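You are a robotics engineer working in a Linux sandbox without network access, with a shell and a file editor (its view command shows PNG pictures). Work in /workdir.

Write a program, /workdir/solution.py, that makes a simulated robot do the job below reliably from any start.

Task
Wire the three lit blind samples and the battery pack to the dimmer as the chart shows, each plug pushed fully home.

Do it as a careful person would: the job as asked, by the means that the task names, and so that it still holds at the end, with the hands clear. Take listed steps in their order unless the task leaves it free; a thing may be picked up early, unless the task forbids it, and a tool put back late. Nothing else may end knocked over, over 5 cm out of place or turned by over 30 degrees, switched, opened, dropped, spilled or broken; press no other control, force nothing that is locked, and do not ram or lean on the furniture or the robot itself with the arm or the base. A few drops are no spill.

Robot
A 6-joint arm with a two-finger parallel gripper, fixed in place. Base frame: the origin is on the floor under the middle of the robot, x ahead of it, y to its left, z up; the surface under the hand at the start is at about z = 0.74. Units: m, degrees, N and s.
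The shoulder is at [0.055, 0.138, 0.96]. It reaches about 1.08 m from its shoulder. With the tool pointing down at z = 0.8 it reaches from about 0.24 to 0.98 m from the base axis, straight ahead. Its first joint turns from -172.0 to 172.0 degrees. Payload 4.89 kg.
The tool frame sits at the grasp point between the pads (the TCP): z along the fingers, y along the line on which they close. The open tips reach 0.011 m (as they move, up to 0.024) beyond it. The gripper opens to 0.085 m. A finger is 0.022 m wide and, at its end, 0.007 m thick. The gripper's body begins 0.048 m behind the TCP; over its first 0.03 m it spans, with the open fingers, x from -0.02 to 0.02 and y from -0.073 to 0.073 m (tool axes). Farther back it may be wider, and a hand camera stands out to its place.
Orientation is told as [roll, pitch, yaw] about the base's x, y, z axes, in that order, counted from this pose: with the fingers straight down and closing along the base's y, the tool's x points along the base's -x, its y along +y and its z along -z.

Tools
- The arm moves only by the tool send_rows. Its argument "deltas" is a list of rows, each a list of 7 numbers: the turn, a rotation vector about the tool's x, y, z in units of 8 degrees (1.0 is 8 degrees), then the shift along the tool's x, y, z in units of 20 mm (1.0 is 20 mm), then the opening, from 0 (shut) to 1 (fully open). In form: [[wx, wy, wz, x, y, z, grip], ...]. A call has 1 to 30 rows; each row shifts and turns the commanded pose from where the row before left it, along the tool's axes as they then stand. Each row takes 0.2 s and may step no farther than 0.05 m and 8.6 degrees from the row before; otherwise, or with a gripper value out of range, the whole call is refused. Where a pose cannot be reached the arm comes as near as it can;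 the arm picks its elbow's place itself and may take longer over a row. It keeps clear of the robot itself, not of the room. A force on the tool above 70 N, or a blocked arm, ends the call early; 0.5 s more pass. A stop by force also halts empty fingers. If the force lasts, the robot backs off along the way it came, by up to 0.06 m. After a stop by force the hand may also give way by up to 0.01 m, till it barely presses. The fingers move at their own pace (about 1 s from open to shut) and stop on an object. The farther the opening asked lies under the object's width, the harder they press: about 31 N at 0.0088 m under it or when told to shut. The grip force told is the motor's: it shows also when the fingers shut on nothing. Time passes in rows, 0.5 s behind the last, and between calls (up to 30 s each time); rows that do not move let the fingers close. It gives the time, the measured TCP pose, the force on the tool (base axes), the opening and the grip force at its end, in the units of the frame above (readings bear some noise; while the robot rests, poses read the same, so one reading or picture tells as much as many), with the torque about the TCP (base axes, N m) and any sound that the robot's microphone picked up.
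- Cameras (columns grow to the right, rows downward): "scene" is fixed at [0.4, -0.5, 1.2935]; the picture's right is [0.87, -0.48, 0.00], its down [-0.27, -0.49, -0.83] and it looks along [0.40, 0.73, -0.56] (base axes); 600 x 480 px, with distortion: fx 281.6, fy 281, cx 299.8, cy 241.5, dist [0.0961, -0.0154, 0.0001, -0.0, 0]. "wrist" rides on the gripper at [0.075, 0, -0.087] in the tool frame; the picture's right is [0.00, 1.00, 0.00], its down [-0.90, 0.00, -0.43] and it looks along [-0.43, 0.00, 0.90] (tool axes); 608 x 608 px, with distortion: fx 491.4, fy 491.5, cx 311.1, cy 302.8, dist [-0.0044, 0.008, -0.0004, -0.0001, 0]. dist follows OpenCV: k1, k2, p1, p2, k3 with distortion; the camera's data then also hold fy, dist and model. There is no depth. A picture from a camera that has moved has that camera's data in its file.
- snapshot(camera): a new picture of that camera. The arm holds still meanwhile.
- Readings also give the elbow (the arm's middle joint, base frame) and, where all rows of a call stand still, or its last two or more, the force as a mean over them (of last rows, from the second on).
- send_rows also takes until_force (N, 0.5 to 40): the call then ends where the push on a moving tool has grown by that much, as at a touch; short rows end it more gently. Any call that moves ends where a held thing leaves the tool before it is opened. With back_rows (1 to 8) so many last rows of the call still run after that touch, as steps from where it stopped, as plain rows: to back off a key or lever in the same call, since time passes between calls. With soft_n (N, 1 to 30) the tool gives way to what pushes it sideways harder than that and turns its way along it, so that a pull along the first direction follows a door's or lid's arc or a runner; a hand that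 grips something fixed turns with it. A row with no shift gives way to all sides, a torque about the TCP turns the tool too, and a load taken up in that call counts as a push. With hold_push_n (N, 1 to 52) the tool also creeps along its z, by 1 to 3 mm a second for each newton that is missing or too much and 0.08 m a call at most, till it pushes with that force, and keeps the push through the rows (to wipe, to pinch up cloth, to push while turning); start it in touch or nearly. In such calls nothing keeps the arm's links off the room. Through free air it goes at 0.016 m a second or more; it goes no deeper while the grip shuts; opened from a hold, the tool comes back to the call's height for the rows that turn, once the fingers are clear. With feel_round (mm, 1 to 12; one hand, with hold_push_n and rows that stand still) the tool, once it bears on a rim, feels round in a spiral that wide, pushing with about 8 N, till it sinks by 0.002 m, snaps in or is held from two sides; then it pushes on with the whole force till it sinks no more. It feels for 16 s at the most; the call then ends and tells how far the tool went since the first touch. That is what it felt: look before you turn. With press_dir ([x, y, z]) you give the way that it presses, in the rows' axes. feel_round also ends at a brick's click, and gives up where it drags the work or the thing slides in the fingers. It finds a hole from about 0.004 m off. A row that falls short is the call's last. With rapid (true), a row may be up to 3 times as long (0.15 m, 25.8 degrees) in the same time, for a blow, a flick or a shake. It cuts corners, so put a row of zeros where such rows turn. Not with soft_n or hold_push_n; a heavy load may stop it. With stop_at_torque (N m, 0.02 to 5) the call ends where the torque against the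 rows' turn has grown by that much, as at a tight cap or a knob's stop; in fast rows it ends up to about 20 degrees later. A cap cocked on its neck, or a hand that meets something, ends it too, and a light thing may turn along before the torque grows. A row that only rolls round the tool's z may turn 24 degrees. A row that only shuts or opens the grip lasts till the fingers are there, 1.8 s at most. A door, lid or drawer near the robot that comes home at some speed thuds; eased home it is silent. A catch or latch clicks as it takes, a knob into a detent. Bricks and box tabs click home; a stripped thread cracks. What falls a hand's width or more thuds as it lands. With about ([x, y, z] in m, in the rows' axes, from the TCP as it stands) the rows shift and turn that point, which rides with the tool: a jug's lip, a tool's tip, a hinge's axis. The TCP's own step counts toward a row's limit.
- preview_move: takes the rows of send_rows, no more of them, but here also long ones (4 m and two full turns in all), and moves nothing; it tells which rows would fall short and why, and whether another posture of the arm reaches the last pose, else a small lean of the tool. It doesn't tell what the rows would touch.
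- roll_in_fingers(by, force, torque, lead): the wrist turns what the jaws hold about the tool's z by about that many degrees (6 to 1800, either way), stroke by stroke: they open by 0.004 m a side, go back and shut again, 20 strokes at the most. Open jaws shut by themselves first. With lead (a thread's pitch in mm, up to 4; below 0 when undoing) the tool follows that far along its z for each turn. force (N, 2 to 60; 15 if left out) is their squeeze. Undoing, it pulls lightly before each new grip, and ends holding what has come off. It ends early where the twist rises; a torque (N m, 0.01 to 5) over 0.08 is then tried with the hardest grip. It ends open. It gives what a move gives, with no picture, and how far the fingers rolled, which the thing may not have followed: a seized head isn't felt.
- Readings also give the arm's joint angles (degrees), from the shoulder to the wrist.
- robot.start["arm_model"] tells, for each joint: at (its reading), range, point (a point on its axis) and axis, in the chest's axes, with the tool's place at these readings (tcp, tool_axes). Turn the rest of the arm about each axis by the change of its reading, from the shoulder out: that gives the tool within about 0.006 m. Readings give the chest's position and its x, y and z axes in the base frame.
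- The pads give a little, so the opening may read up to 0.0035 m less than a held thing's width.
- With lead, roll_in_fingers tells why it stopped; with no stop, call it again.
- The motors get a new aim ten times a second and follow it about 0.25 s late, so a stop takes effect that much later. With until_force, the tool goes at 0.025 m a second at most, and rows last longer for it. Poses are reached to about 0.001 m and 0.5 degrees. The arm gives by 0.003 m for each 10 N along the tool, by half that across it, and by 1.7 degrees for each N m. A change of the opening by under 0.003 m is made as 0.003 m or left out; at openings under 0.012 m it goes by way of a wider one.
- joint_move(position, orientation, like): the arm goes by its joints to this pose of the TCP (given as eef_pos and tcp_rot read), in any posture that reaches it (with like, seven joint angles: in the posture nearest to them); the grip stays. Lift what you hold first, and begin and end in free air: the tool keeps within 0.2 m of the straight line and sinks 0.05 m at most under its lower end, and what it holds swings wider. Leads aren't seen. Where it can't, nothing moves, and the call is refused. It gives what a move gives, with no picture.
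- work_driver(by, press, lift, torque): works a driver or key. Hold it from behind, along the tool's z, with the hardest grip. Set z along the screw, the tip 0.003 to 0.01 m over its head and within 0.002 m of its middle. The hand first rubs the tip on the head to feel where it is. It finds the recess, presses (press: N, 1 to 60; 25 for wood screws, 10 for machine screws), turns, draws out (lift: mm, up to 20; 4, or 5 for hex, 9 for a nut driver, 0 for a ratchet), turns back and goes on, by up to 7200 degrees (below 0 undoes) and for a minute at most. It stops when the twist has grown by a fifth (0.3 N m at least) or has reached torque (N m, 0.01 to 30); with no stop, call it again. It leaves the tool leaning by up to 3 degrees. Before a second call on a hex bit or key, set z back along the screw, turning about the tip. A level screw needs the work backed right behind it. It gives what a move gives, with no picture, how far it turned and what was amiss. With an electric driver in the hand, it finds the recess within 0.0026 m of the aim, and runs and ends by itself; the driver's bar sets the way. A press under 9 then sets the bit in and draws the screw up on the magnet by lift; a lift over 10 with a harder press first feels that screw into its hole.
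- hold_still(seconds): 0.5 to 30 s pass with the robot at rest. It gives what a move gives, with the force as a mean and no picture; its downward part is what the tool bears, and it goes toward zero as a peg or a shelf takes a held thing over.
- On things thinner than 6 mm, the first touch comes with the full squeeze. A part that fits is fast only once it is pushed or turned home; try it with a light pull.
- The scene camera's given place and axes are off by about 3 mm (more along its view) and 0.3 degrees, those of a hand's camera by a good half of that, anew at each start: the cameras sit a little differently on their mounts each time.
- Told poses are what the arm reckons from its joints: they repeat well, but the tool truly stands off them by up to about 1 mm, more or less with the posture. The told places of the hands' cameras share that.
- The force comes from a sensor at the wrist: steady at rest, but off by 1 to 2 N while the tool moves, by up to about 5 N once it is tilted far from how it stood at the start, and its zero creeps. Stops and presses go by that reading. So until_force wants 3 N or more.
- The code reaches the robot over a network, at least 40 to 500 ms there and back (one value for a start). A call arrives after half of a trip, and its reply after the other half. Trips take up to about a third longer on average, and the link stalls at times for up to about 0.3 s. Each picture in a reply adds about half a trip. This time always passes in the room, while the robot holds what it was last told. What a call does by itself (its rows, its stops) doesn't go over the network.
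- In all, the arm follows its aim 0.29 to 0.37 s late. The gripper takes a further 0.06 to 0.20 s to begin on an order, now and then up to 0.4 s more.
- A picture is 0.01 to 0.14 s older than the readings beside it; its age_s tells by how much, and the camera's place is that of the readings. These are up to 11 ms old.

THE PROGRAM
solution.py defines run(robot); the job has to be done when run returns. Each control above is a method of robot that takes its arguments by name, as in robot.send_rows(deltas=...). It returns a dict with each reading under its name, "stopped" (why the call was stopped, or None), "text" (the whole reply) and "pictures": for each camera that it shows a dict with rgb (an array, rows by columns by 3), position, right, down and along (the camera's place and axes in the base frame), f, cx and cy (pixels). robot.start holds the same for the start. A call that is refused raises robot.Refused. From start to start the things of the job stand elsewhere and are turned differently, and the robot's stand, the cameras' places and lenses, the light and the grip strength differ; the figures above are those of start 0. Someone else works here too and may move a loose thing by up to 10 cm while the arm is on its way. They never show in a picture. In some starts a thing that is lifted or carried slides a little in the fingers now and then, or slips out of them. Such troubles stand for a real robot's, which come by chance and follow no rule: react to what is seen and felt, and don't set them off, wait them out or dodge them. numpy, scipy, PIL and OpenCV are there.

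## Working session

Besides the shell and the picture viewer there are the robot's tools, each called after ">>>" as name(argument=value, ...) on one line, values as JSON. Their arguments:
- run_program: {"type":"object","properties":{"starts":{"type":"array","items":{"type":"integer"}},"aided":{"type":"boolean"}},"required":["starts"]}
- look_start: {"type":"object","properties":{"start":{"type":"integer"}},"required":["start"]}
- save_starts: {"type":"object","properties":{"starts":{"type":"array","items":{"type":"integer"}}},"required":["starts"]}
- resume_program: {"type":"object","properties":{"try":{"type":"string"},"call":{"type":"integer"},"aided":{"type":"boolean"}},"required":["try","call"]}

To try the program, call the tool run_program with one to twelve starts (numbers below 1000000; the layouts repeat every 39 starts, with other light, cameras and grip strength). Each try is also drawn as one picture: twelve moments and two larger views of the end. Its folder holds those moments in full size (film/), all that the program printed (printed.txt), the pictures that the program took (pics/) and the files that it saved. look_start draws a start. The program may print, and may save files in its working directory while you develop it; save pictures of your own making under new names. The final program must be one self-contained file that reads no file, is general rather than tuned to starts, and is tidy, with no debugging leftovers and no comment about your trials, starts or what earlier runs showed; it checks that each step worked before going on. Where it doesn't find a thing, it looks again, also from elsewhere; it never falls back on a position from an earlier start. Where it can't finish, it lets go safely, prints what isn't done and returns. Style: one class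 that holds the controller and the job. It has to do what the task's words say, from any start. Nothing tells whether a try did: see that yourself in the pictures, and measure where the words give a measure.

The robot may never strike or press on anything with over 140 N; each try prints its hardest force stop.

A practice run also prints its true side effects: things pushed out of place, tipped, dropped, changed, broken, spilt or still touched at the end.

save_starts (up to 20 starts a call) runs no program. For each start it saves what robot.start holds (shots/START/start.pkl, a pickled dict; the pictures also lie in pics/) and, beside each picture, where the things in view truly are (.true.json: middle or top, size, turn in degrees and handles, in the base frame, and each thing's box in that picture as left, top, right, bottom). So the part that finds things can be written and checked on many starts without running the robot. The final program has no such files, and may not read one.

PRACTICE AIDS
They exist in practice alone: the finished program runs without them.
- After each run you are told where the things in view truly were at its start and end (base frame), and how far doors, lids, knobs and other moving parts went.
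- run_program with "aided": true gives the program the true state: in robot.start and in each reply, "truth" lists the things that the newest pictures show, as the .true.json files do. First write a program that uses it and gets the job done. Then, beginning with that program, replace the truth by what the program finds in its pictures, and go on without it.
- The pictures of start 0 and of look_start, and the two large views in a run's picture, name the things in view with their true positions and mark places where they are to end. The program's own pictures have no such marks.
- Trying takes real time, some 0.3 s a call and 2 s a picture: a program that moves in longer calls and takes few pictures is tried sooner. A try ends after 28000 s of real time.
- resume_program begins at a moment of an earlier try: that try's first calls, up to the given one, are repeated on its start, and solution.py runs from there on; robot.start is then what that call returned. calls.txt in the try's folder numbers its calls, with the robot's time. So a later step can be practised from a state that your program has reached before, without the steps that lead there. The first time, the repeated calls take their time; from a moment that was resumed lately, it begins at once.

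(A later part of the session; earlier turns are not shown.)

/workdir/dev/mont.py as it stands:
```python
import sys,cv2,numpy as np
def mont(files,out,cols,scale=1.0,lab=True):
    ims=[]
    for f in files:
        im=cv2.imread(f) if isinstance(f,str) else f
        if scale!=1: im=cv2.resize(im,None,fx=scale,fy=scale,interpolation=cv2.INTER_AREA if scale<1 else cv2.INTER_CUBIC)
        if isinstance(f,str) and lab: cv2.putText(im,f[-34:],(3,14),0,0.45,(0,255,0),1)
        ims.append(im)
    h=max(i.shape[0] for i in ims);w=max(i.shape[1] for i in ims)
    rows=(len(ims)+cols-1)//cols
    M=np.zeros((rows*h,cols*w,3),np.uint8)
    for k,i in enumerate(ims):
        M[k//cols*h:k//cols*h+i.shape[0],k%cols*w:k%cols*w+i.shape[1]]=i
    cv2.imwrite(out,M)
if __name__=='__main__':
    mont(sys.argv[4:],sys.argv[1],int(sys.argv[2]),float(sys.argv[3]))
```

View /workdir/dev/a.png

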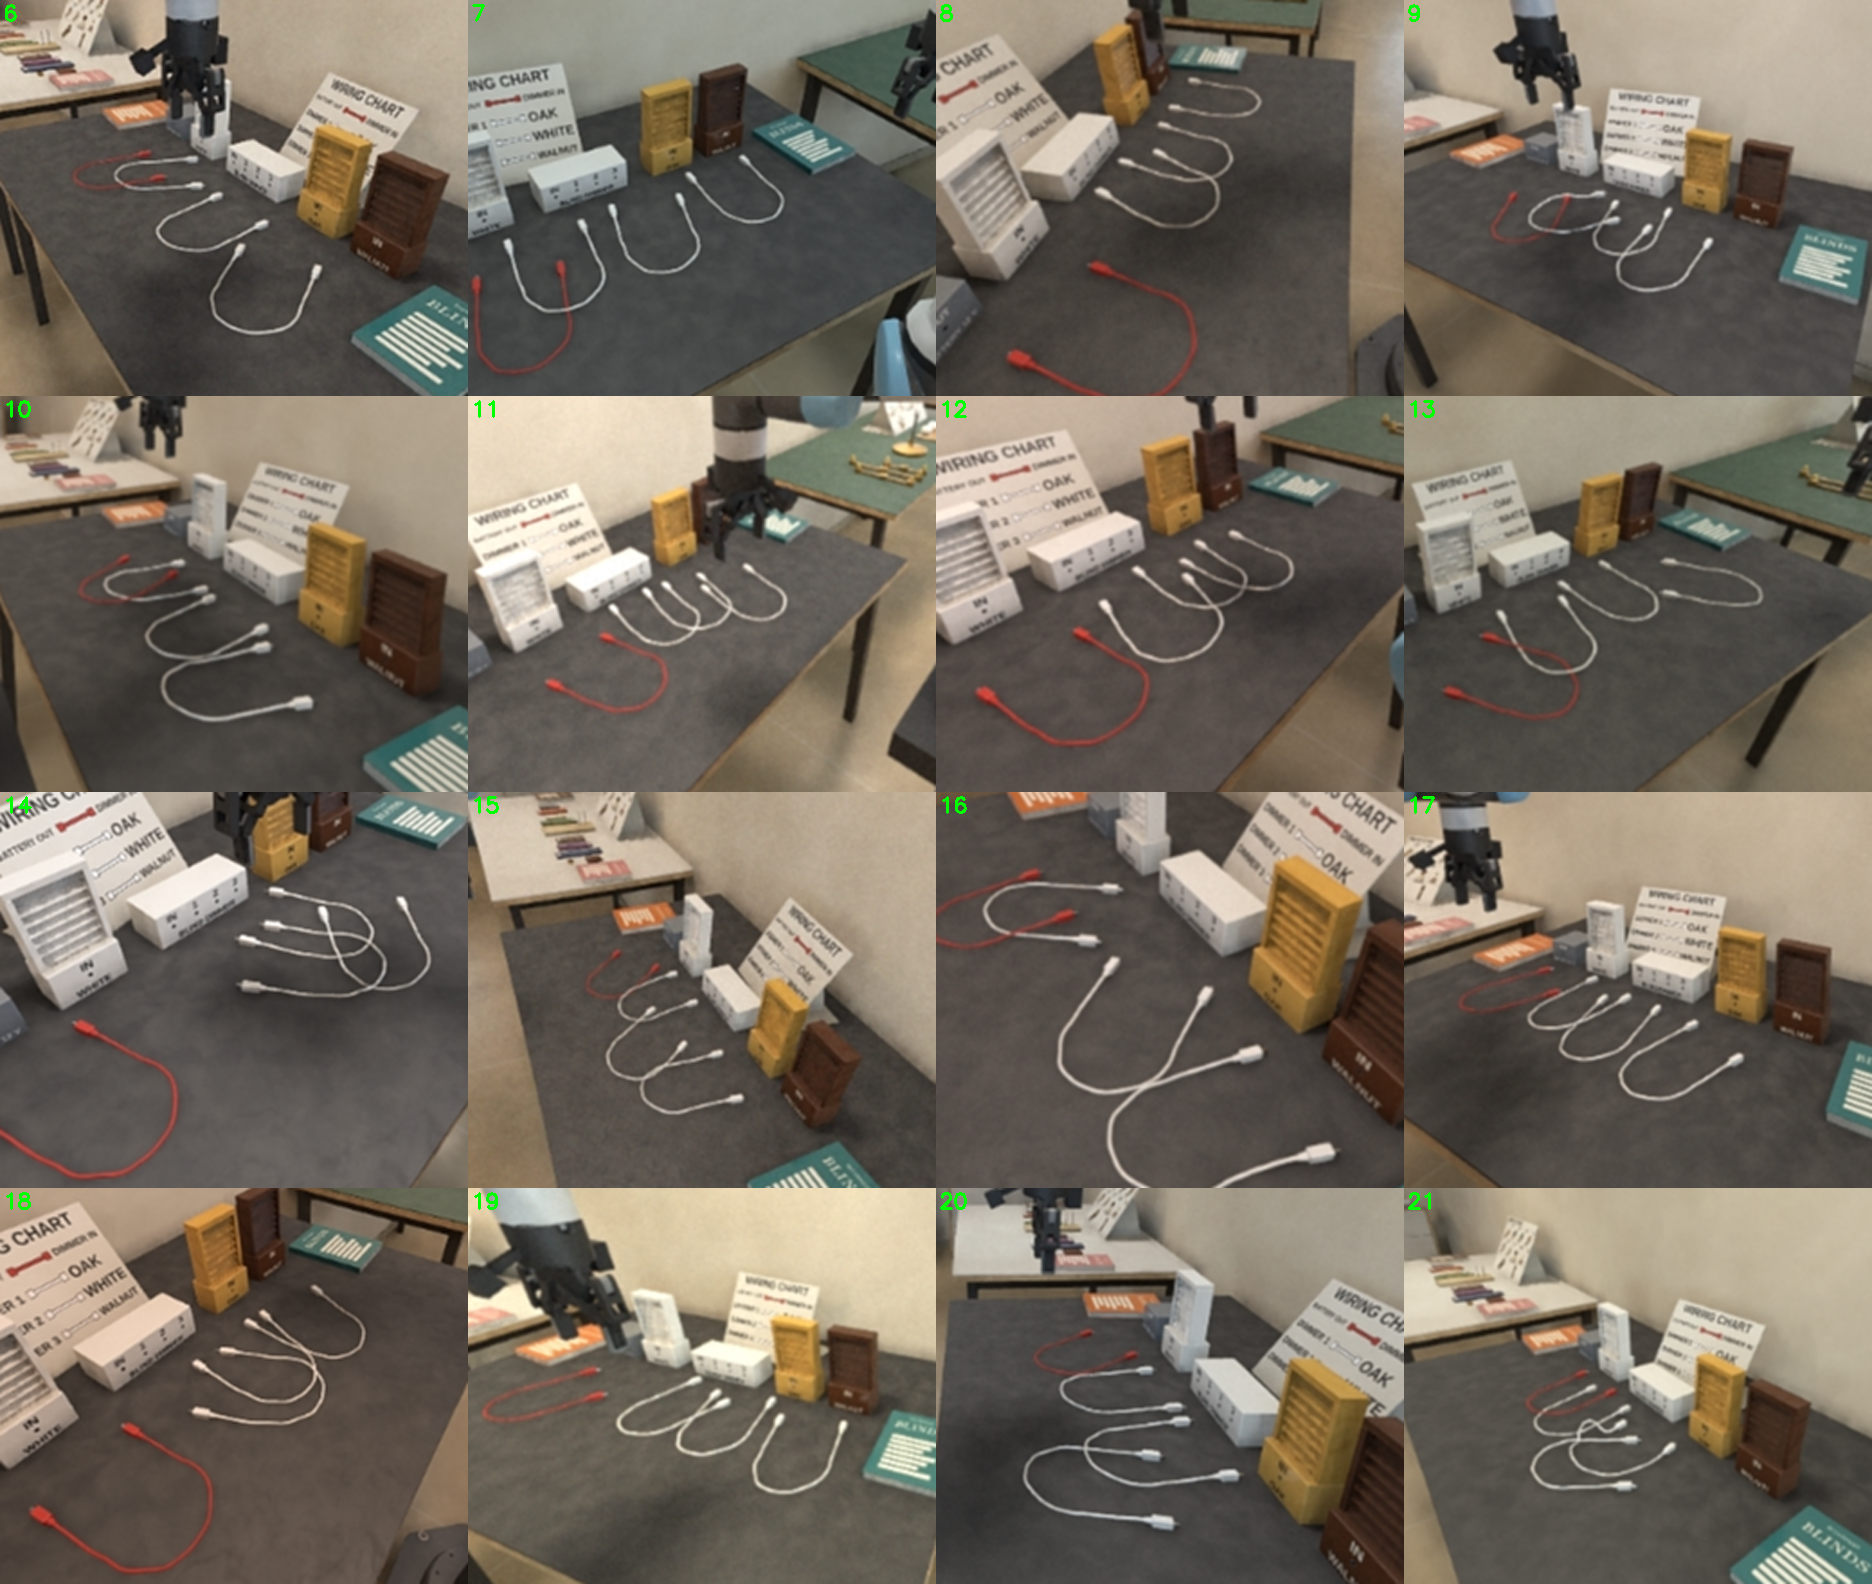

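View /workdir/dev/b.png

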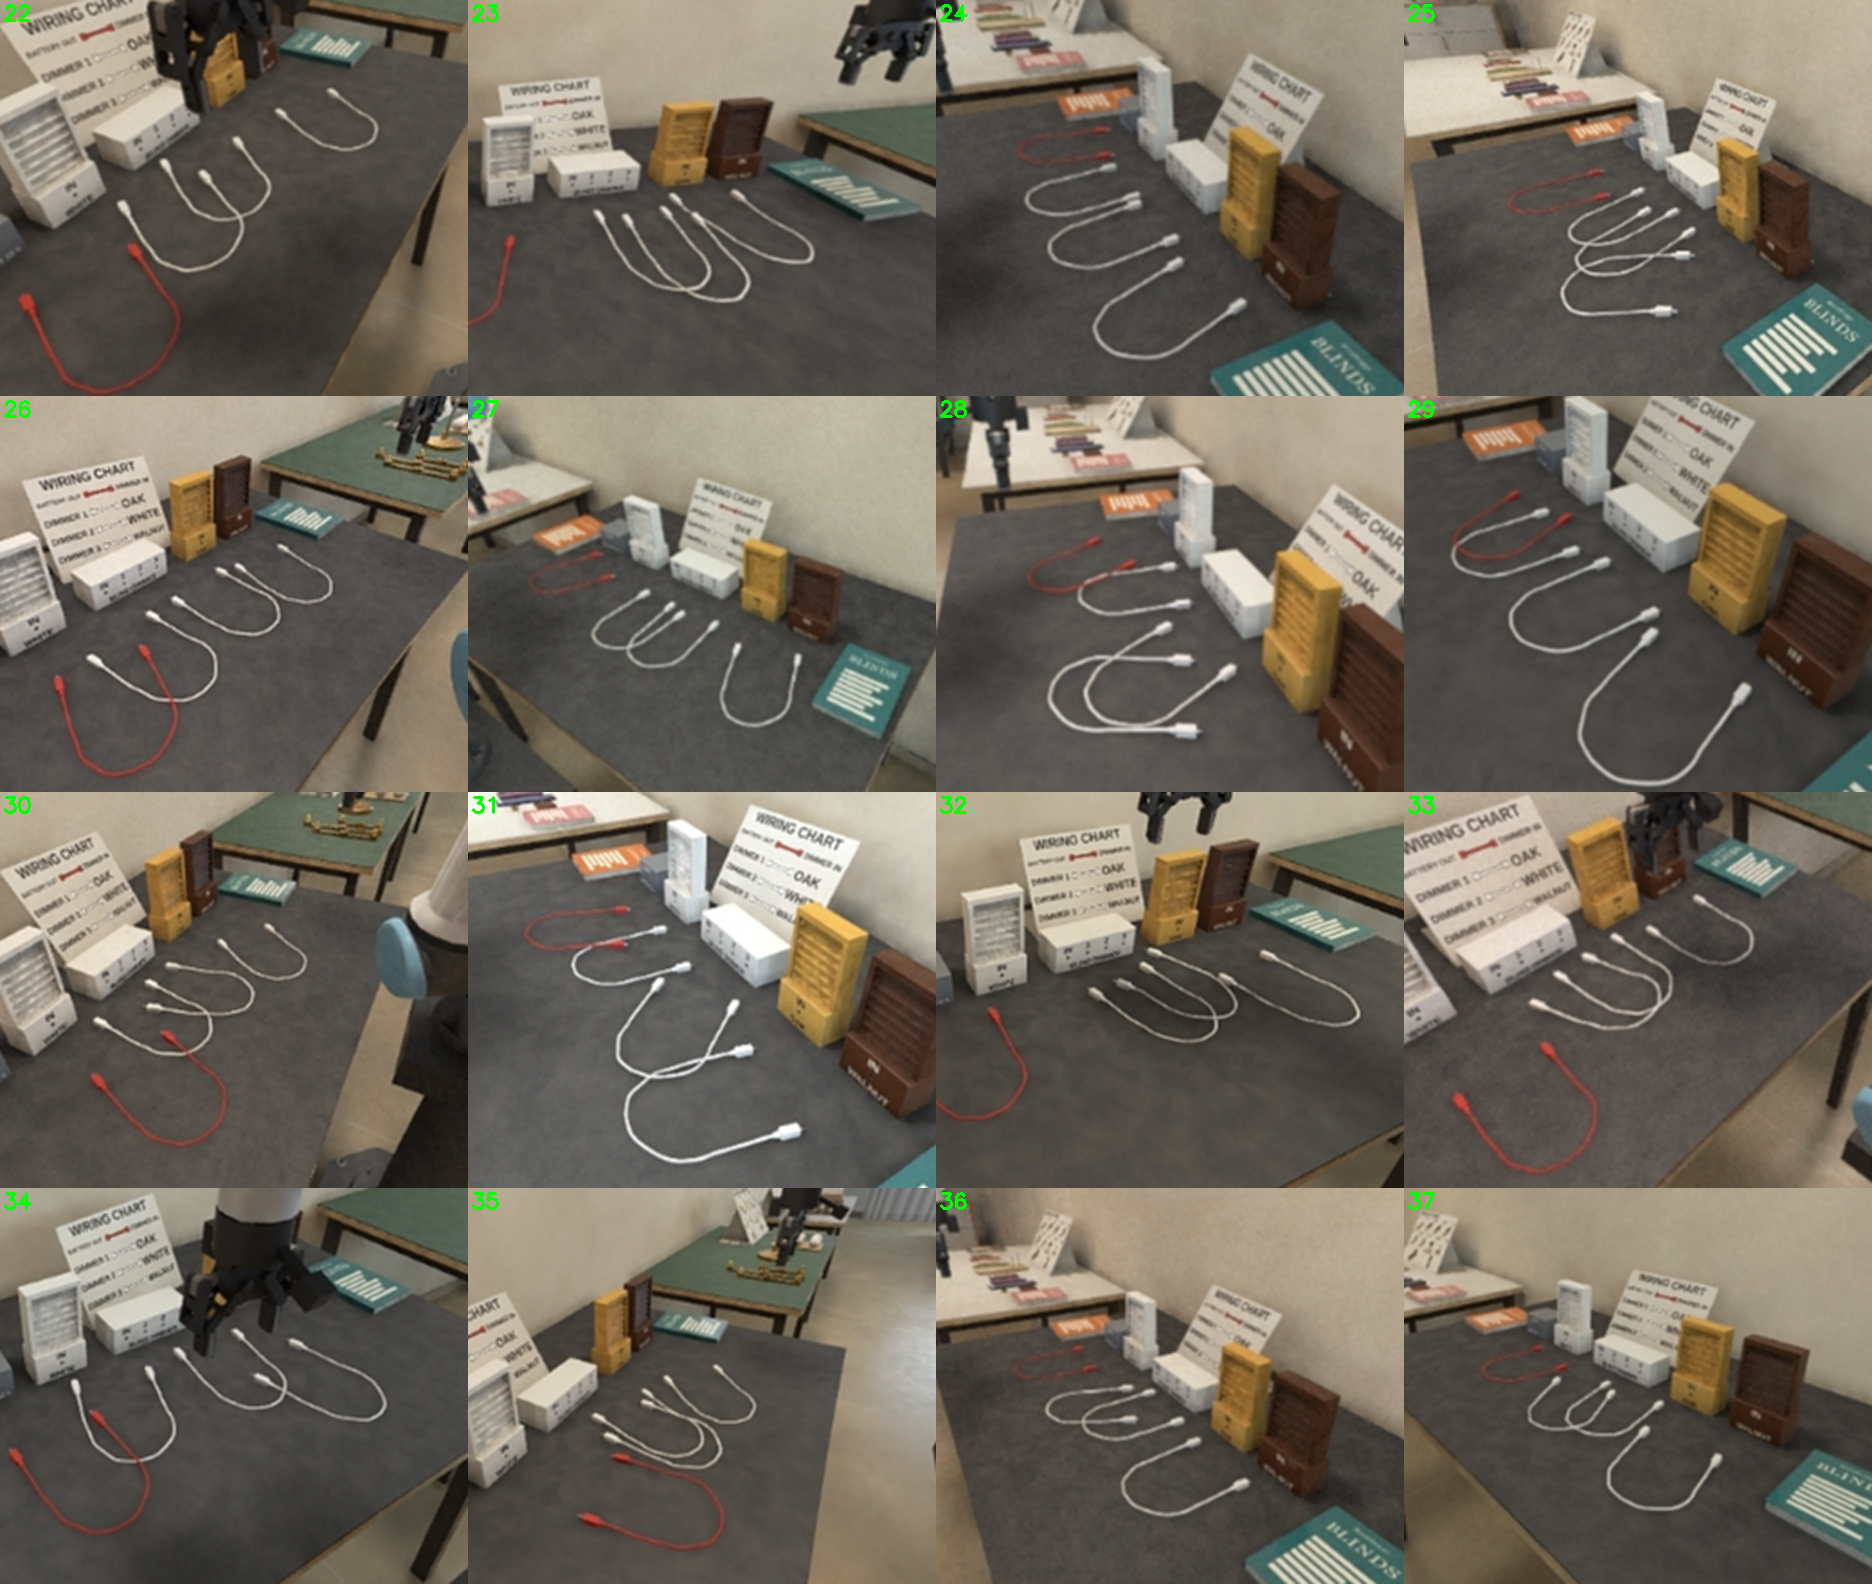

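```bash
cd /workdir; python3 -c "
import json
for s in (4,7,23):
  for c in ('scene','wrist'):
    print(s,c,[t for t in json.load(open(f'shots/{s}/pics/000_{c}.true.json'))['things'] if 'plug' not in t['name'] and 'lead' not in t['name']])
"
cat > dev/base.py <<'E'
import numpy as np, pickle
from scipy.spatial.transform import Rotation as Rot
R0=np.diag([-1.,1.,-1.])
def rpy(r,p,y): return Rot.from_euler('xyz',[r,p,y],degrees=True).as_matrix()@R0
class B:
    def __init__(s,robot):
        s.r=robot; s.last=robot.start; s.g=robot.start['finger_gap']/0.085; s.g=min(s.g,1); s.log=[]
    def pose(s):
        return np.array(s.last['eef_pos']),rpy(*s.last['tcp_rot'])
    def go(s,p,R=None,g=None,step=0.04,**kw):
        p0,Ra=s.pose()
        if R is None: R=Ra
        if g is not None: s.g=g
        p=np.array(p,float)
        w=Rot.from_matrix(Ra.T@R).as_rotvec()
        n=max(1,int(np.ceil(max(np.linalg.norm(p-p0)/step,np.degrees(np.linalg.norm(w))/8))))
        rows=[]
        for k in range(n):
            Rk=Ra@Rot.from_rotvec(w*k/n).as_matrix()
            rows.append([*(np.degrees(w)/n/8),*(Rk.T@(p-p0)/n/0.02),s.g])
        for i in range(0,n,30):
            s.last=s.r.send_rows(deltas=[[float(x) for x in r] for r in rows[i:i+30]],**kw)
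        print('go',np.round(p,4),'->',s.last['eef_pos'],s.last['tcp_rot'],s.last['wrist_force'],s.last['stopped'],list(s.last.get('pictures',{})),s.last['clock'],s.last['joint angles'])
        return s.last
    def snap(s,c='wrist'):
        r=s.r.snapshot(camera=c); s.log.append(r); return r
    def dump(s): pickle.dump(s.log,open('log.pkl','wb'))
E
cat dev/base.py > solution.py; cat >> solution.py <<'E'
def run(robot):
    b=B(robot)
    r=b.go([0.6,0.2,0.95],rpy(0,-20,0)); print(r['text']); print(r.keys())
    r=b.snap(); print(r['text']); print(r.keys())
    b.go([0.68,0.21,0.80],rpy(0,-25,0)); b.snap(); b.snap('scene')
    b.go([0.68,0.40,0.80],rpy(0,-25,0)); b.snap()
    b.go([0.68,0.52,0.80],rpy(0,-25,0)); b.snap()
    b.go([0.68,0.03,0.80],rpy(0,-25,0)); b.snap(); b.snap('scene')
    b.go([0.68,-0.09,0.80],rpy(0,-25,0)); b.snap()
    b.go([0.611,-0.02,0.78],rpy(0,0,16),g=0.4); b.snap(); b.snap('scene')
    b.go([0.55,0.2,0.95],rpy(0,-45,0),g=1); b.snap()
    b.go([0.55,0.2,1.1],rpy(0,25,0),g=1); b.snap()
    b.dump()
E
```

```text
4 scene [{'name': 'teal catalogue', 'centre': [0.724, -0.455, 0.749], 'size': [0.148, 0.21, 0.018], 'yaw': -87.0, 'tilt': 0, 'foot_top_z': [0.74, 0.758], 'box': [399, 231, 456, 263]}]
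4 wrist [{'name': 'teal catalogue', 'centre': [0.724, -0.455, 0.749], 'size': [0.148, 0.21, 0.018], 'yaw': -87.0, 'tilt': 0, 'foot_top_z': [0.74, 0.758], 'box': [-3, 375, 195, 561]}]
7 scene [{'name': 'teal catalogue', 'centre': [0.824, -0.355, 0.749], 'size': [0.148, 0.21, 0.018], 'yaw': -87.0, 'tilt': 0, 'foot_top_z': [0.74, 0.758], 'box': [348, 183, 407, 218]}]
7 wrist [{'name': 'teal catalogue', 'centre': [0.824, -0.355, 0.749], 'size': [0.148, 0.21, 0.018], 'yaw': -87.0, 'tilt': 0, 'foot_top_z': [0.74, 0.758], 'box': [136, 398, 307, 573]}]
23 scene [{'name': 'teal catalogue', 'centre': [0.724, -0.355, 0.749], 'size': [0.148, 0.21, 0.018], 'yaw': -87.0, 'tilt': 0, 'foot_top_z': [0.74, 0.758], 'box': [459, 271, 546, 308]}]
23 wrist [{'name': 'teal catalogue', 'centre': [0.724, -0.355, 0.749], 'size': [0.148, 0.21, 0.018], 'yaw': -87.0, 'tilt': 0, 'foot_top_z': [0.74, 0.758], 'box': [-3, 166, 220, 397]}]
```

>>> run_program(starts=[0], aided=true)

```text
start 0: the program ran to its end; ended at 22 s after 21 calls; force stops 0; side effects: none; picture: runs/004_start0/film.png
truly, at the start (base frame, m): red lead middle [0.556, 0.536, 0.743]; red plug middle [0.694, 0.583, 0.746], turned -102.0 degrees; red plug middle [0.662, 0.437, 0.746], turned -102.0 degrees; white lead middle [0.573, 0.318, 0.743]; white plug middle [0.708, 0.373, 0.746], turned -100.0 degrees; white plug middle [0.683, 0.22, 0.746], turned -98.0 degrees; white lead middle [0.57, 0.17, 0.744]; white plug middle [0.681, 0.267, 0.746], turned -85.0 degrees; white plug middle [0.705, 0.109, 0.746], turned -80.0 degrees; white lead middle [0.512, -0.127, 0.743]; white plug middle [0.611, -0.02, 0.746], turned -74.0 degrees; white plug middle [0.653, -0.164, 0.746], turned -74.0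 degrees
truly, at the end (base frame, m): red lead middle [0.556, 0.536, 0.743]; red plug middle [0.694, 0.583, 0.746], turned -102.0 degrees; red plug middle [0.662, 0.437, 0.746], turned -102.0 degrees; white lead middle [0.573, 0.318, 0.743]; white plug middle [0.708, 0.373, 0.746], turned -100.0 degrees; white plug middle [0.683, 0.22, 0.746], turned -98.0 degrees; white lead middle [0.57, 0.17, 0.744]; white plug middle [0.681, 0.267, 0.746], turned -85.0 degrees; white plug middle [0.705, 0.109, 0.746], turned -80.0 degrees; white lead middle [0.512, -0.127, 0.743]; white plug middle [0.611, -0.02, 0.746], turned -74.0 degrees; white plug middle [0.653, -0.164, 0.746], turned -74.0 degrees
go [0.6  0.2  0.95] -> [0.5999, 0.1997, 0.95] [0.0, -20.0, -0.1] [-0.5, -0.9, 0.3] None [] 1.9 [8.0, 9.9, 0.0, 117.0, 146.6, 92.8, 7.7]
clock: 1.9
eef_pos: [0.5999, 0.1997, 0.95]
tcp_rot: [0.0, -20.0, -0.1]
wrist_force: [-0.5, -0.9, 0.3]
ft_torque: [0.15, -0.09, 0.05]
finger_gap: 0.0851
gripper_force: 0.1
joint angles: [8.0, 9.9, 0.0, 117.0, 146.6, 92.8, 7.7]
elbow: [0.1309, 0.0171, 1.3791]
joints allow a turn about the tool's z of: [160.0, -180.0]
chest position: [-0.0001, 0.0, 0.96]
chest axes: [[1.0, 0.0, -0.0001], [0.0, 1.0, 0.0], [0.0001, 0.0, 1.0]]
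dict_keys(['stopped', 'text', 'clock', 'eef_pos', 'tcp_rot', 'wrist_force', 'ft_torque', 'finger_gap', 'gripper_force', 'joint angles', 'elbow', "joints allow a turn about the tool's z of", 'chest position', 'chest axes', 'truth', 'pictures'])
taken
dict_keys(['stopped', 'text', 'taken', 'truth', 'pictures'])
go [0.68 0.21 0.8 ] -> [0.68, 0.2102, 0.7998] [-0.1, -24.9, 0.0] [-0.4, -1.1, 0.6] None [] 3.7 [8.3, 34.8, 0.0, 112.9, 172.3, 93.6, 7.5]
go [0.68 0.4  0.8 ] -> [0.6796, 0.3994, 0.8007] [0.2, -25.0, 0.3] [-0.8, -0.9, 0.4] None [] 6.5 [25.8, 42.3, 0.0, 96.0, 161.3, 100.3, 23.4]
go [0.68 0.52 0.8 ] -> [0.6805, 0.521, 0.7999] [0.0, -24.9, -0.2] [-0.6, -1.0, 0.1] None [] 8.1 [34.6, 50.2, 0.0, 79.2, 150.2, 104.0, 32.3]
go [0.68 0.03 0.8 ] -> [0.68, 0.0297, 0.7999] [0.1, -25.0, -0.2] [-0.5, -0.9, 0.3] None [] 12.4 [-11.7, 31.6, 0.0, 119.8, 175.9, 85.1, -10.4]
go [ 0.68 -0.09  0.8 ] -> [0.68, -0.09, 0.8003] [0.0, -25.4, -0.1] [-0.5, -0.7, 0.0] None [] 13.9 [-24.7, 31.7, 0.0, 119.1, 174.1, 79.7, -22.5]
go [ 0.611 -0.02   0.78 ] -> [0.6105, -0.0202, 0.7806] [-0.1, 0.4, 16.5] [0.3, -0.5, 0.0] None [] 15.5 [-16.0, 27.9, 0.0, 114.9, 142.5, 90.3, -32.5]
go [0.55 0.2  0.95] -> [0.5511, 0.1992, 0.9499] [0.3, -45.0, -0.6] [-0.8, -1.7, 0.2] None [] 18.9 [11.2, 9.2, 0.0, 137.8, 191.4, 98.0, 8.4]
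go [0.55 0.2  1.1 ] -> [0.5492, 0.2003, 1.1003] [-0.2, 24.4, -0.1] [0.7, -0.1, -1.1] None [] 21.6 [6.4, 17.0, 0.0, 73.6, 66.4, 87.5, 5.9]
```

```bash
cd /workdir; ls -R runs/004_start0; cat runs/004_start0/calls.txt; python3 dev/mont.py dev/a.png 3 1 runs/004_start0/pics/*wrist.png; python3 dev/mont.py dev/b.png 3 1 runs/004_start0/pics/*scene.png
```

```text
runs/004_start0:
calls.txt
film
film.png
log.pkl
pics
printed.txt
solution.py

runs/004_start0/film:
00_0s.png
01_4s.png
02_4s.png
03_12s.png
04_12s.png
05_13s.png
06_13s.png
07_16s.png
08_16s.png
09_22s.png
10_22s.png
11_22s.png

runs/004_start0/pics:
000_scene.json
000_scene.png
000_wrist.json
000_wrist.png
002_wrist.json
002_wrist.png
004_wrist.json
004_wrist.png
005_scene.json
005_scene.png
007_wrist.json
007_wrist.png
009_wrist.json
009_wrist.png
012_wrist.json
012_wrist.png
013_scene.json
013_scene.png
015_wrist.json
015_wrist.png
017_wrist.json
017_wrist.png
018_scene.json
018_scene.png
020_wrist.json
020_wrist.png
023_wrist.json
023_wrist.png
1 1.9 s send_rows
2 2.0 s snapshot
3 3.7 s send_rows
4 3.8 s snapshot
5 3.9 s snapshot
6 6.5 s send_rows
7 6.6 s snapshot
8 8.1 s send_rows
9 8.2 s snapshot
10 12.4 s send_rows
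11 12.5 s snapshot
12 12.6 s snapshot
13 13.9 s send_rows
14 14.0 s snapshot
15 15.5 s send_rows
16 15.6 s snapshot
17 15.7 s snapshot
18 18.9 s send_rows
19 19.0 s snapshot
20 21.6 s send_rows
21 21.6 s snapshot
```

View /workdir/dev/a.png

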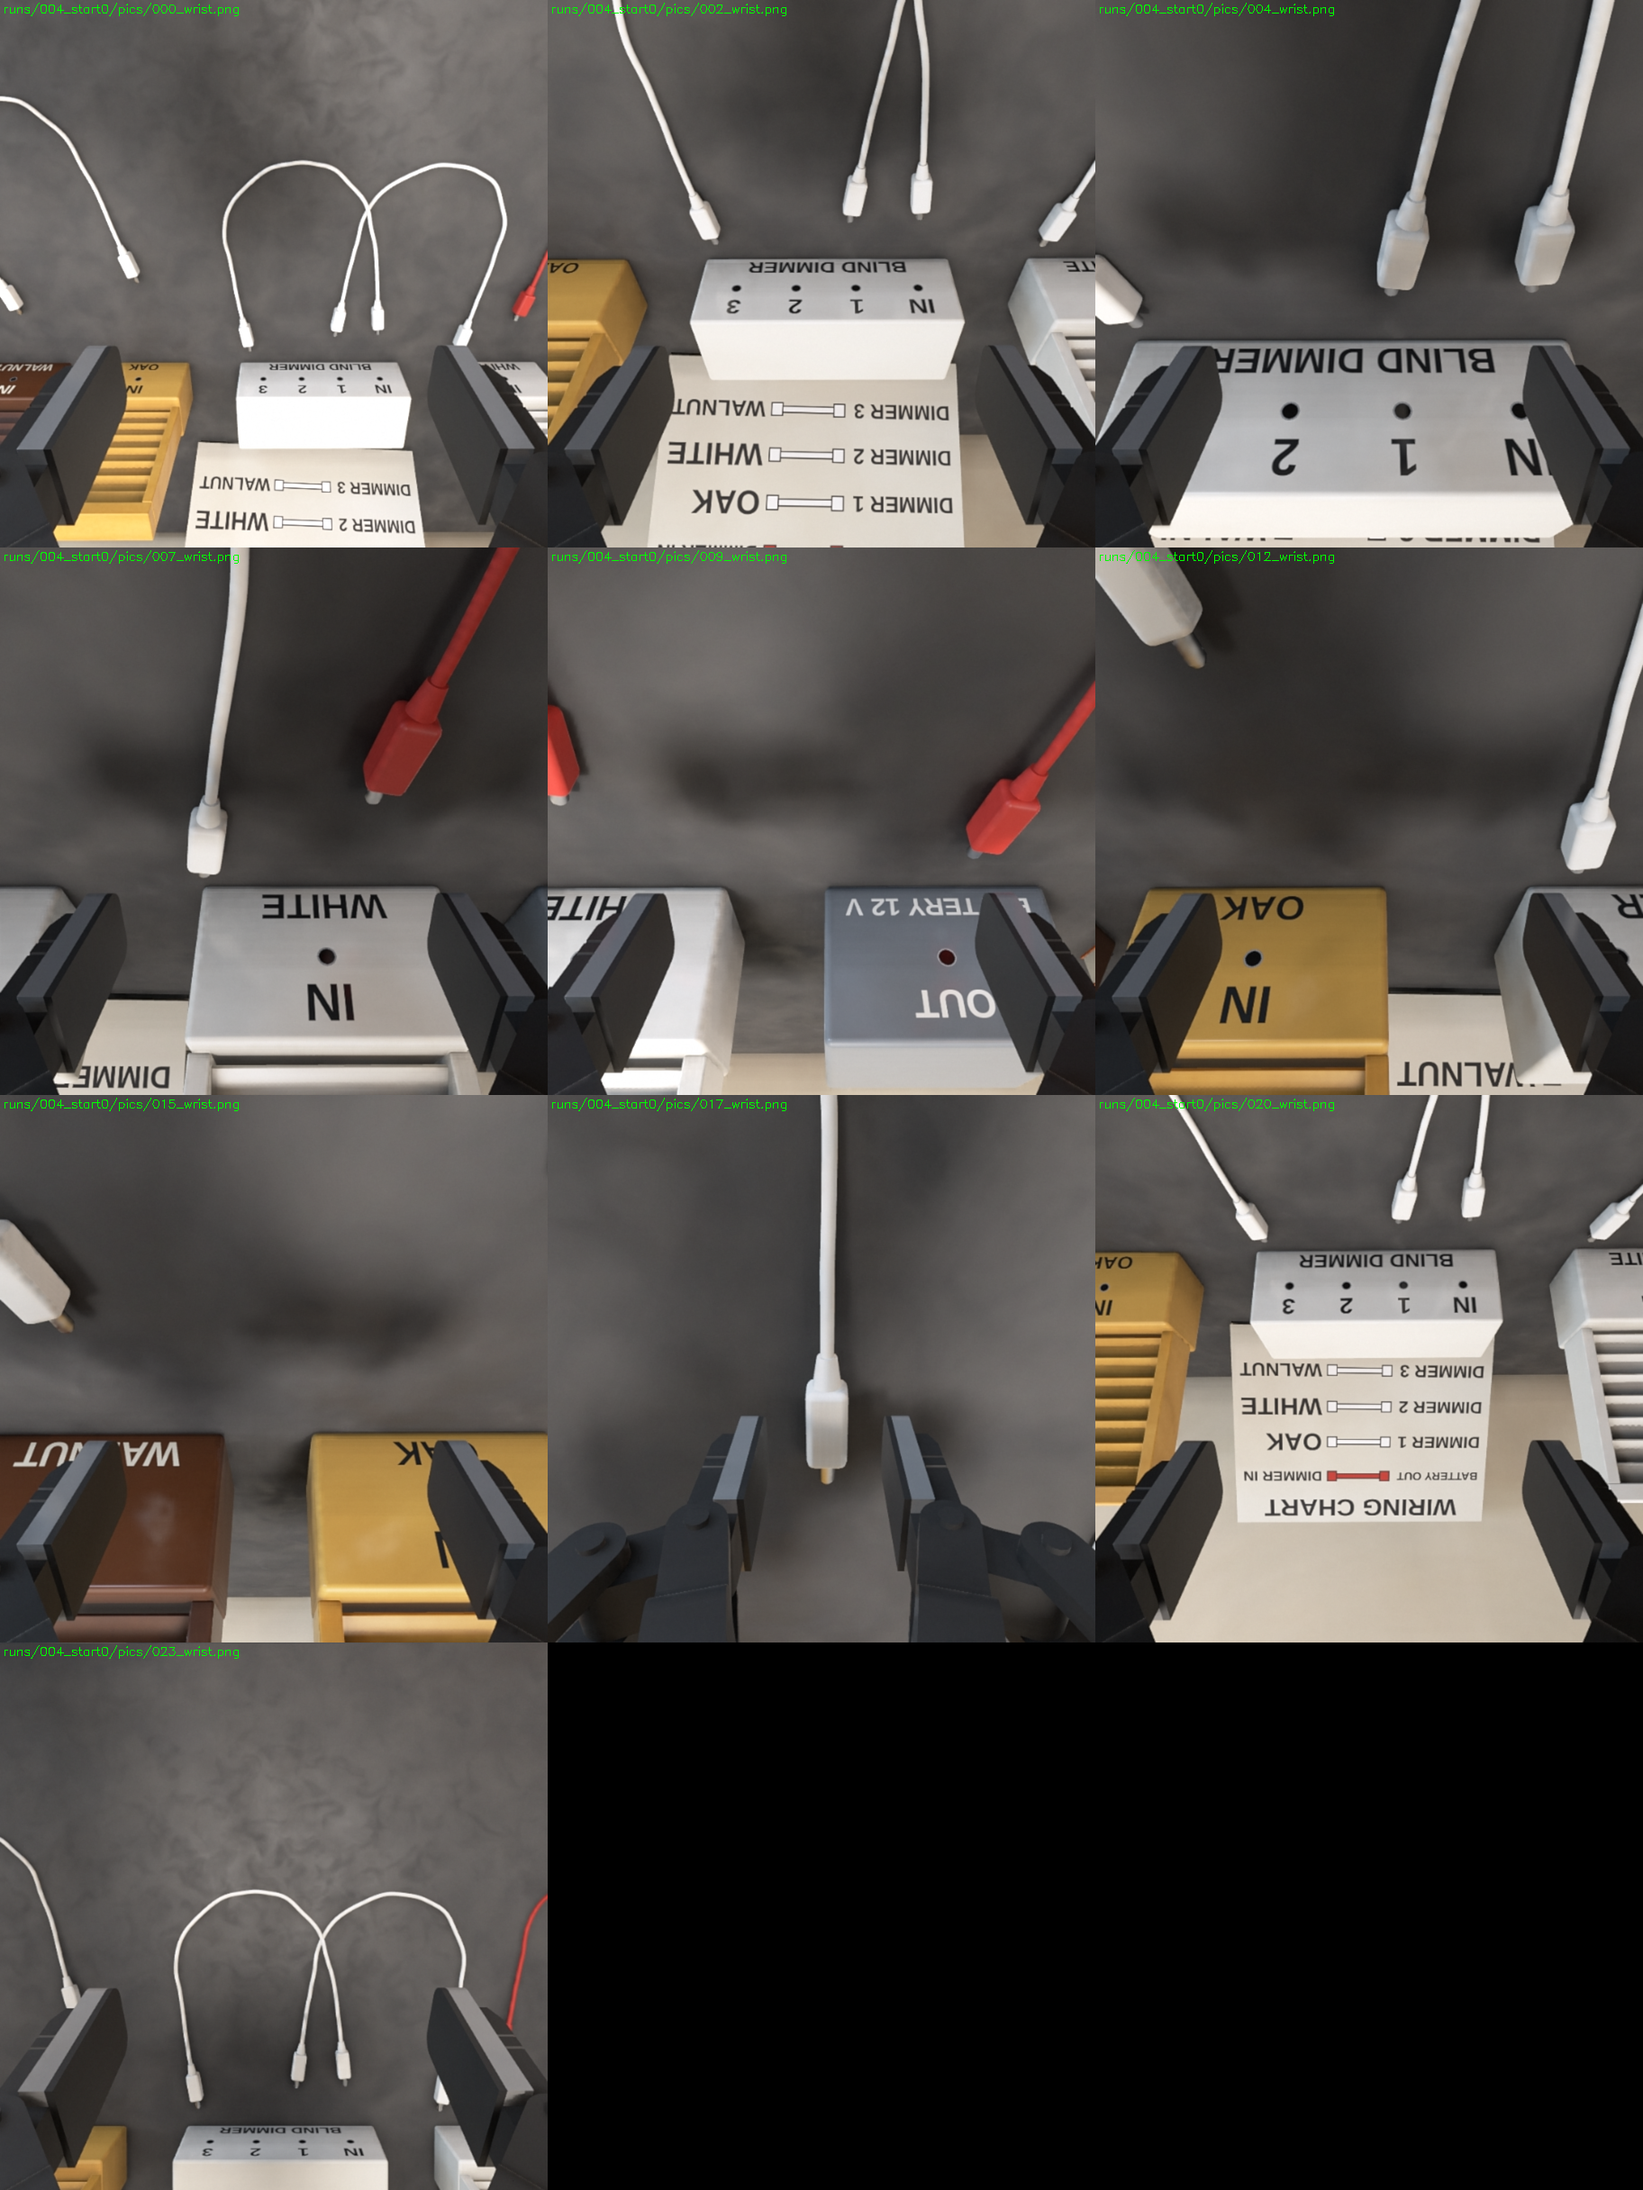

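View /workdir/runs/004_start0/film.png

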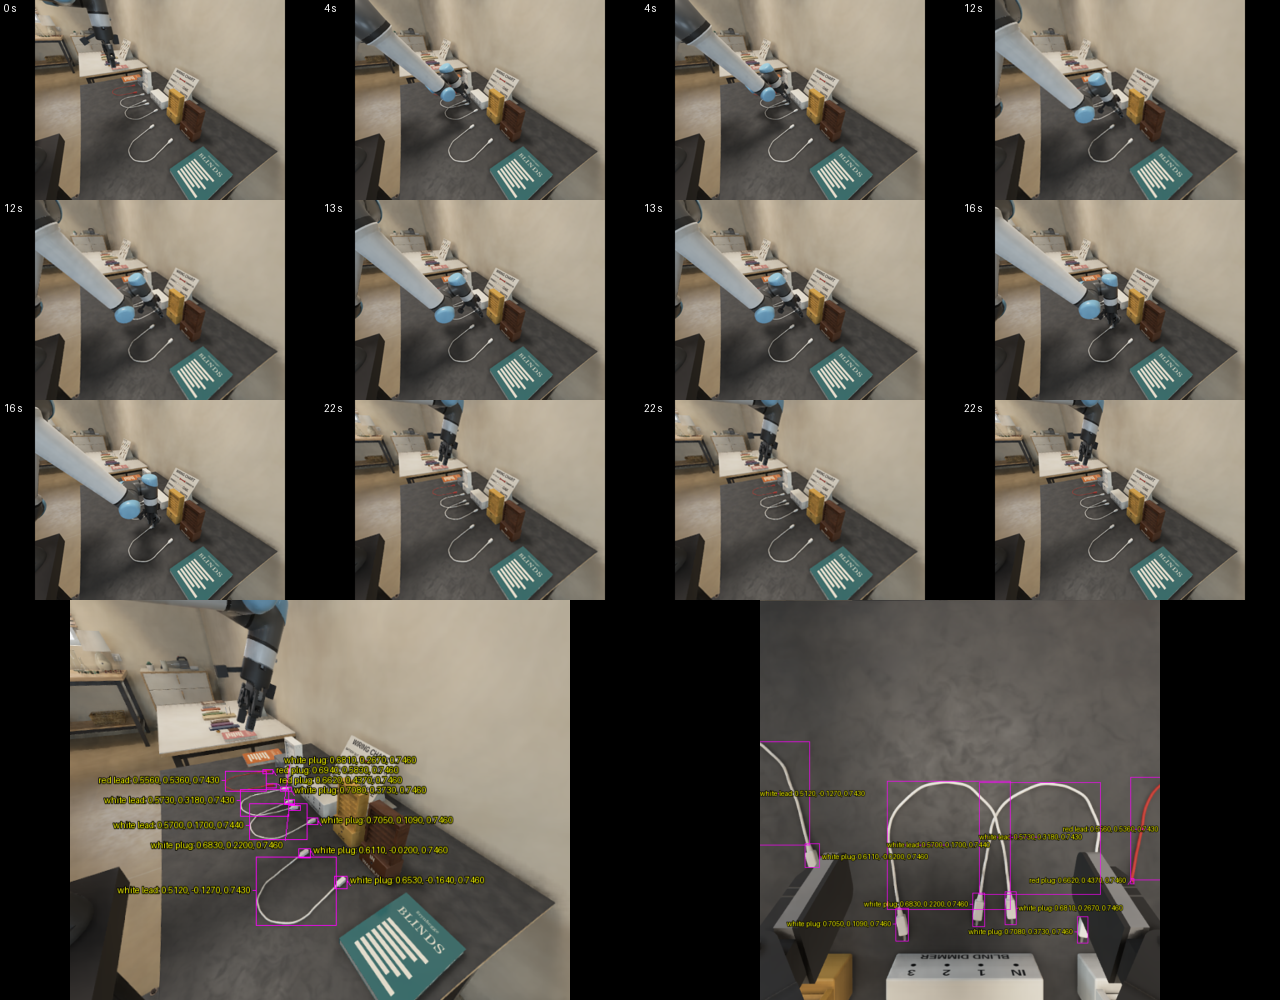

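```bash
cd /workdir; cat > dev/cam.py <<'E'
import numpy as np,cv2,json,pickle
class Cam:
    def __init__(s,p):
        s.o=np.array(p['position'],float)
        M=np.array([p['right'],p['down'],p['along']],float).T
        u,_,v=np.linalg.svd(M); s.R=u@v
        s.K=np.array([[p['f'],0,p['cx']],[0,p.get('fy',p['f']),p['cy']],[0,0,1.]])
        s.d=np.array(p['dist'],float); s.rgb=p.get('rgb')
    def proj(s,P):
        P=np.asarray(P,float); c=(P.reshape(-1,3)-s.o)@s.R
        x,y=c[:,0]/c[:,2],c[:,1]/c[:,2]; r=x*x+y*y; k1,k2,p1,p2,k3=s.d
        g=1+k1*r+k2*r*r+k3*r**3
        u=x*g+2*p1*x*y+p2*(r+2*x*x); v=y*g+p1*(r+2*y*y)+2*p2*x*y
        return np.stack([u*s.K[0,0]+s.K[0,2],v*s.K[1,1]+s.K[1,2]],-1).reshape(P.shape[:-1]+(2,))
    def ray(s,uv):
        n=cv2.undistortPoints(np.array(uv,float).reshape(-1,1,2),s.K,s.d).reshape(-1,2)
        d=np.c_[n,np.ones(len(n))]@s.R.T
        d/=np.linalg.norm(d,axis=1)[:,None]
        return d.reshape(np.shape(uv)[:-1]+(3,))
    def hit(s,uv,ax,val):
        d=s.ray(uv); return s.o+d*((val-s.o[ax])/d[...,ax])[...,None]
def load(f):
    p=json.load(open(f.replace('.png','.json'))); p['rgb']=cv2.imread(f)[:,:,::-1].copy(); return Cam(p)
def tri(obs):
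    A=np.zeros((3,3));b=np.zeros(3)
    for c,uv in obs:
        d=c.ray(uv);M=np.eye(3)-np.outer(d,d);A+=M;b+=M@c.o
    P=np.linalg.solve(A,b); return P,[np.round(c.proj(P)-uv,2) for c,uv in obs]
E
cat > dev/t1.py <<'E'
import sys;sys.path.insert(0,'dev')
from cam import *
np.set_printoptions(precision=4,suppress=True)
D='runs/004_start0/pics/%03d_wrist.png'
C={i:load(D%i) for i in (0,2,4,7,9,12,15,17,20,23)}
def cen(c,uv,r=12):
    g=c.rgb.astype(float).mean(2); u,v=map(int,uv)
    p=g[v-r:v+r+1,u-r:u+r+1]; bg=np.median(np.r_[p[0],p[-1],p[:,0],p[:,-1]])
    w=np.clip((bg-p)/(bg-p.min())-0.3,0,0.3); yy,xx=np.mgrid[-r:r+1,-r:r+1]
    return np.array([u+(w*xx).sum()/w.sum(),v+(w*yy).sum()/w.sum()])
for nm,y in (('3',.131),('2',.17),('1',.21),('IN',.25)):
    obs=[]
    for i in (0,2,4,20,23):
        P={'3':(293,421),'2':(335,421),'1':(378,421),'IN':(421,421)}[nm]
        P=C[0].hit(np.array(P,float),2,0.77)
        uv=C[i].proj(P)
        if i==4 and nm in('3','IN'): continue
        r=16 if i==4 else 6
        uv=cen(C[i],uv,r);uv=cen(C[i],uv,r); obs.append((C[i],uv))
    print(nm,*tri(obs))
X=tri(obs)[0][0]
for i,uv in ((7,(363,454)),(9,(443,455)),(12,(175,456))):
    print(i,C[i].hit(cen(C[i],uv,16),0,X))
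print(C[0].hit(np.array([(15,421),(153,421)],float),0,X))
# rectified face
def face(c,y0,y1,z0=0.73,z1=0.93,x=X,res=0.00025):
    yy,zz=np.meshgrid(np.arange(y1,y0,-res),np.arange(z1,z0,-res))
    uv=c.proj(np.stack([yy*0+x,yy,zz],-1)).astype(np.float32)
    return cv2.remap(c.rgb,uv[...,0],uv[...,1],cv2.INTER_CUBIC)[:,:,::-1]
cv2.imwrite('dev/a.png',np.vstack([face(C[4],0.0,0.4,0.73,0.81),face(C[20],0.0,0.4,0.73,0.93)]))
def top(c,ctr,z,w=0.04,res=0.0001):
    xx,yy=np.meshgrid(np.arange(-w,w,res),np.arange(-w,w,res),indexing='ij')
    uv=c.proj(np.stack([ctr[0]+xx,ctr[1]+yy,xx*0+z],-1)).astype(np.float32)
    return cv2.remap(c.rgb,uv[...,0],uv[...,1],cv2.INTER_CUBIC)[:,:,::-1]
cv2.imwrite('dev/b.png',np.hstack([top(C[17],(0.611,-0.02),0.7465),top(C[23],(0.681,0.267),0.7465)]))
E
python3 dev/t1.py
```

```text
3 [0.7502 0.1284 0.7766] [array([0.26, 0.4 ]), array([-0.56,  0.22]), array([ 0.35, -0.46]), array([-0.17, -0.36])]
2 [0.7507 0.1743 0.776 ] [array([0.27, 0.48]), array([-0.22,  0.18]), array([-0.69,  0.48]), array([ 0.54, -0.78]), array([-0.34, -0.32])]
1 [0.7506 0.2202 0.776 ] [array([0.31, 0.45]), array([-0.23,  0.2 ]), array([-0.79,  0.48]), array([ 0.3 , -0.71]), array([-0.09, -0.37])]
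IN [0.7514 0.2679 0.7755] [array([-0.01,  0.82]), array([-0.76,  0.61]), array([-0.39, -0.68]), array([ 0.9 , -1.13])]
7 [0.7514 0.4183 0.7756]
9 [0.7514 0.5688 0.7754]
12 [ 0.7514 -0.0217  0.7757]
[[ 0.7514 -0.1711  0.7759]
 [ 0.7514 -0.022   0.7757]]
```

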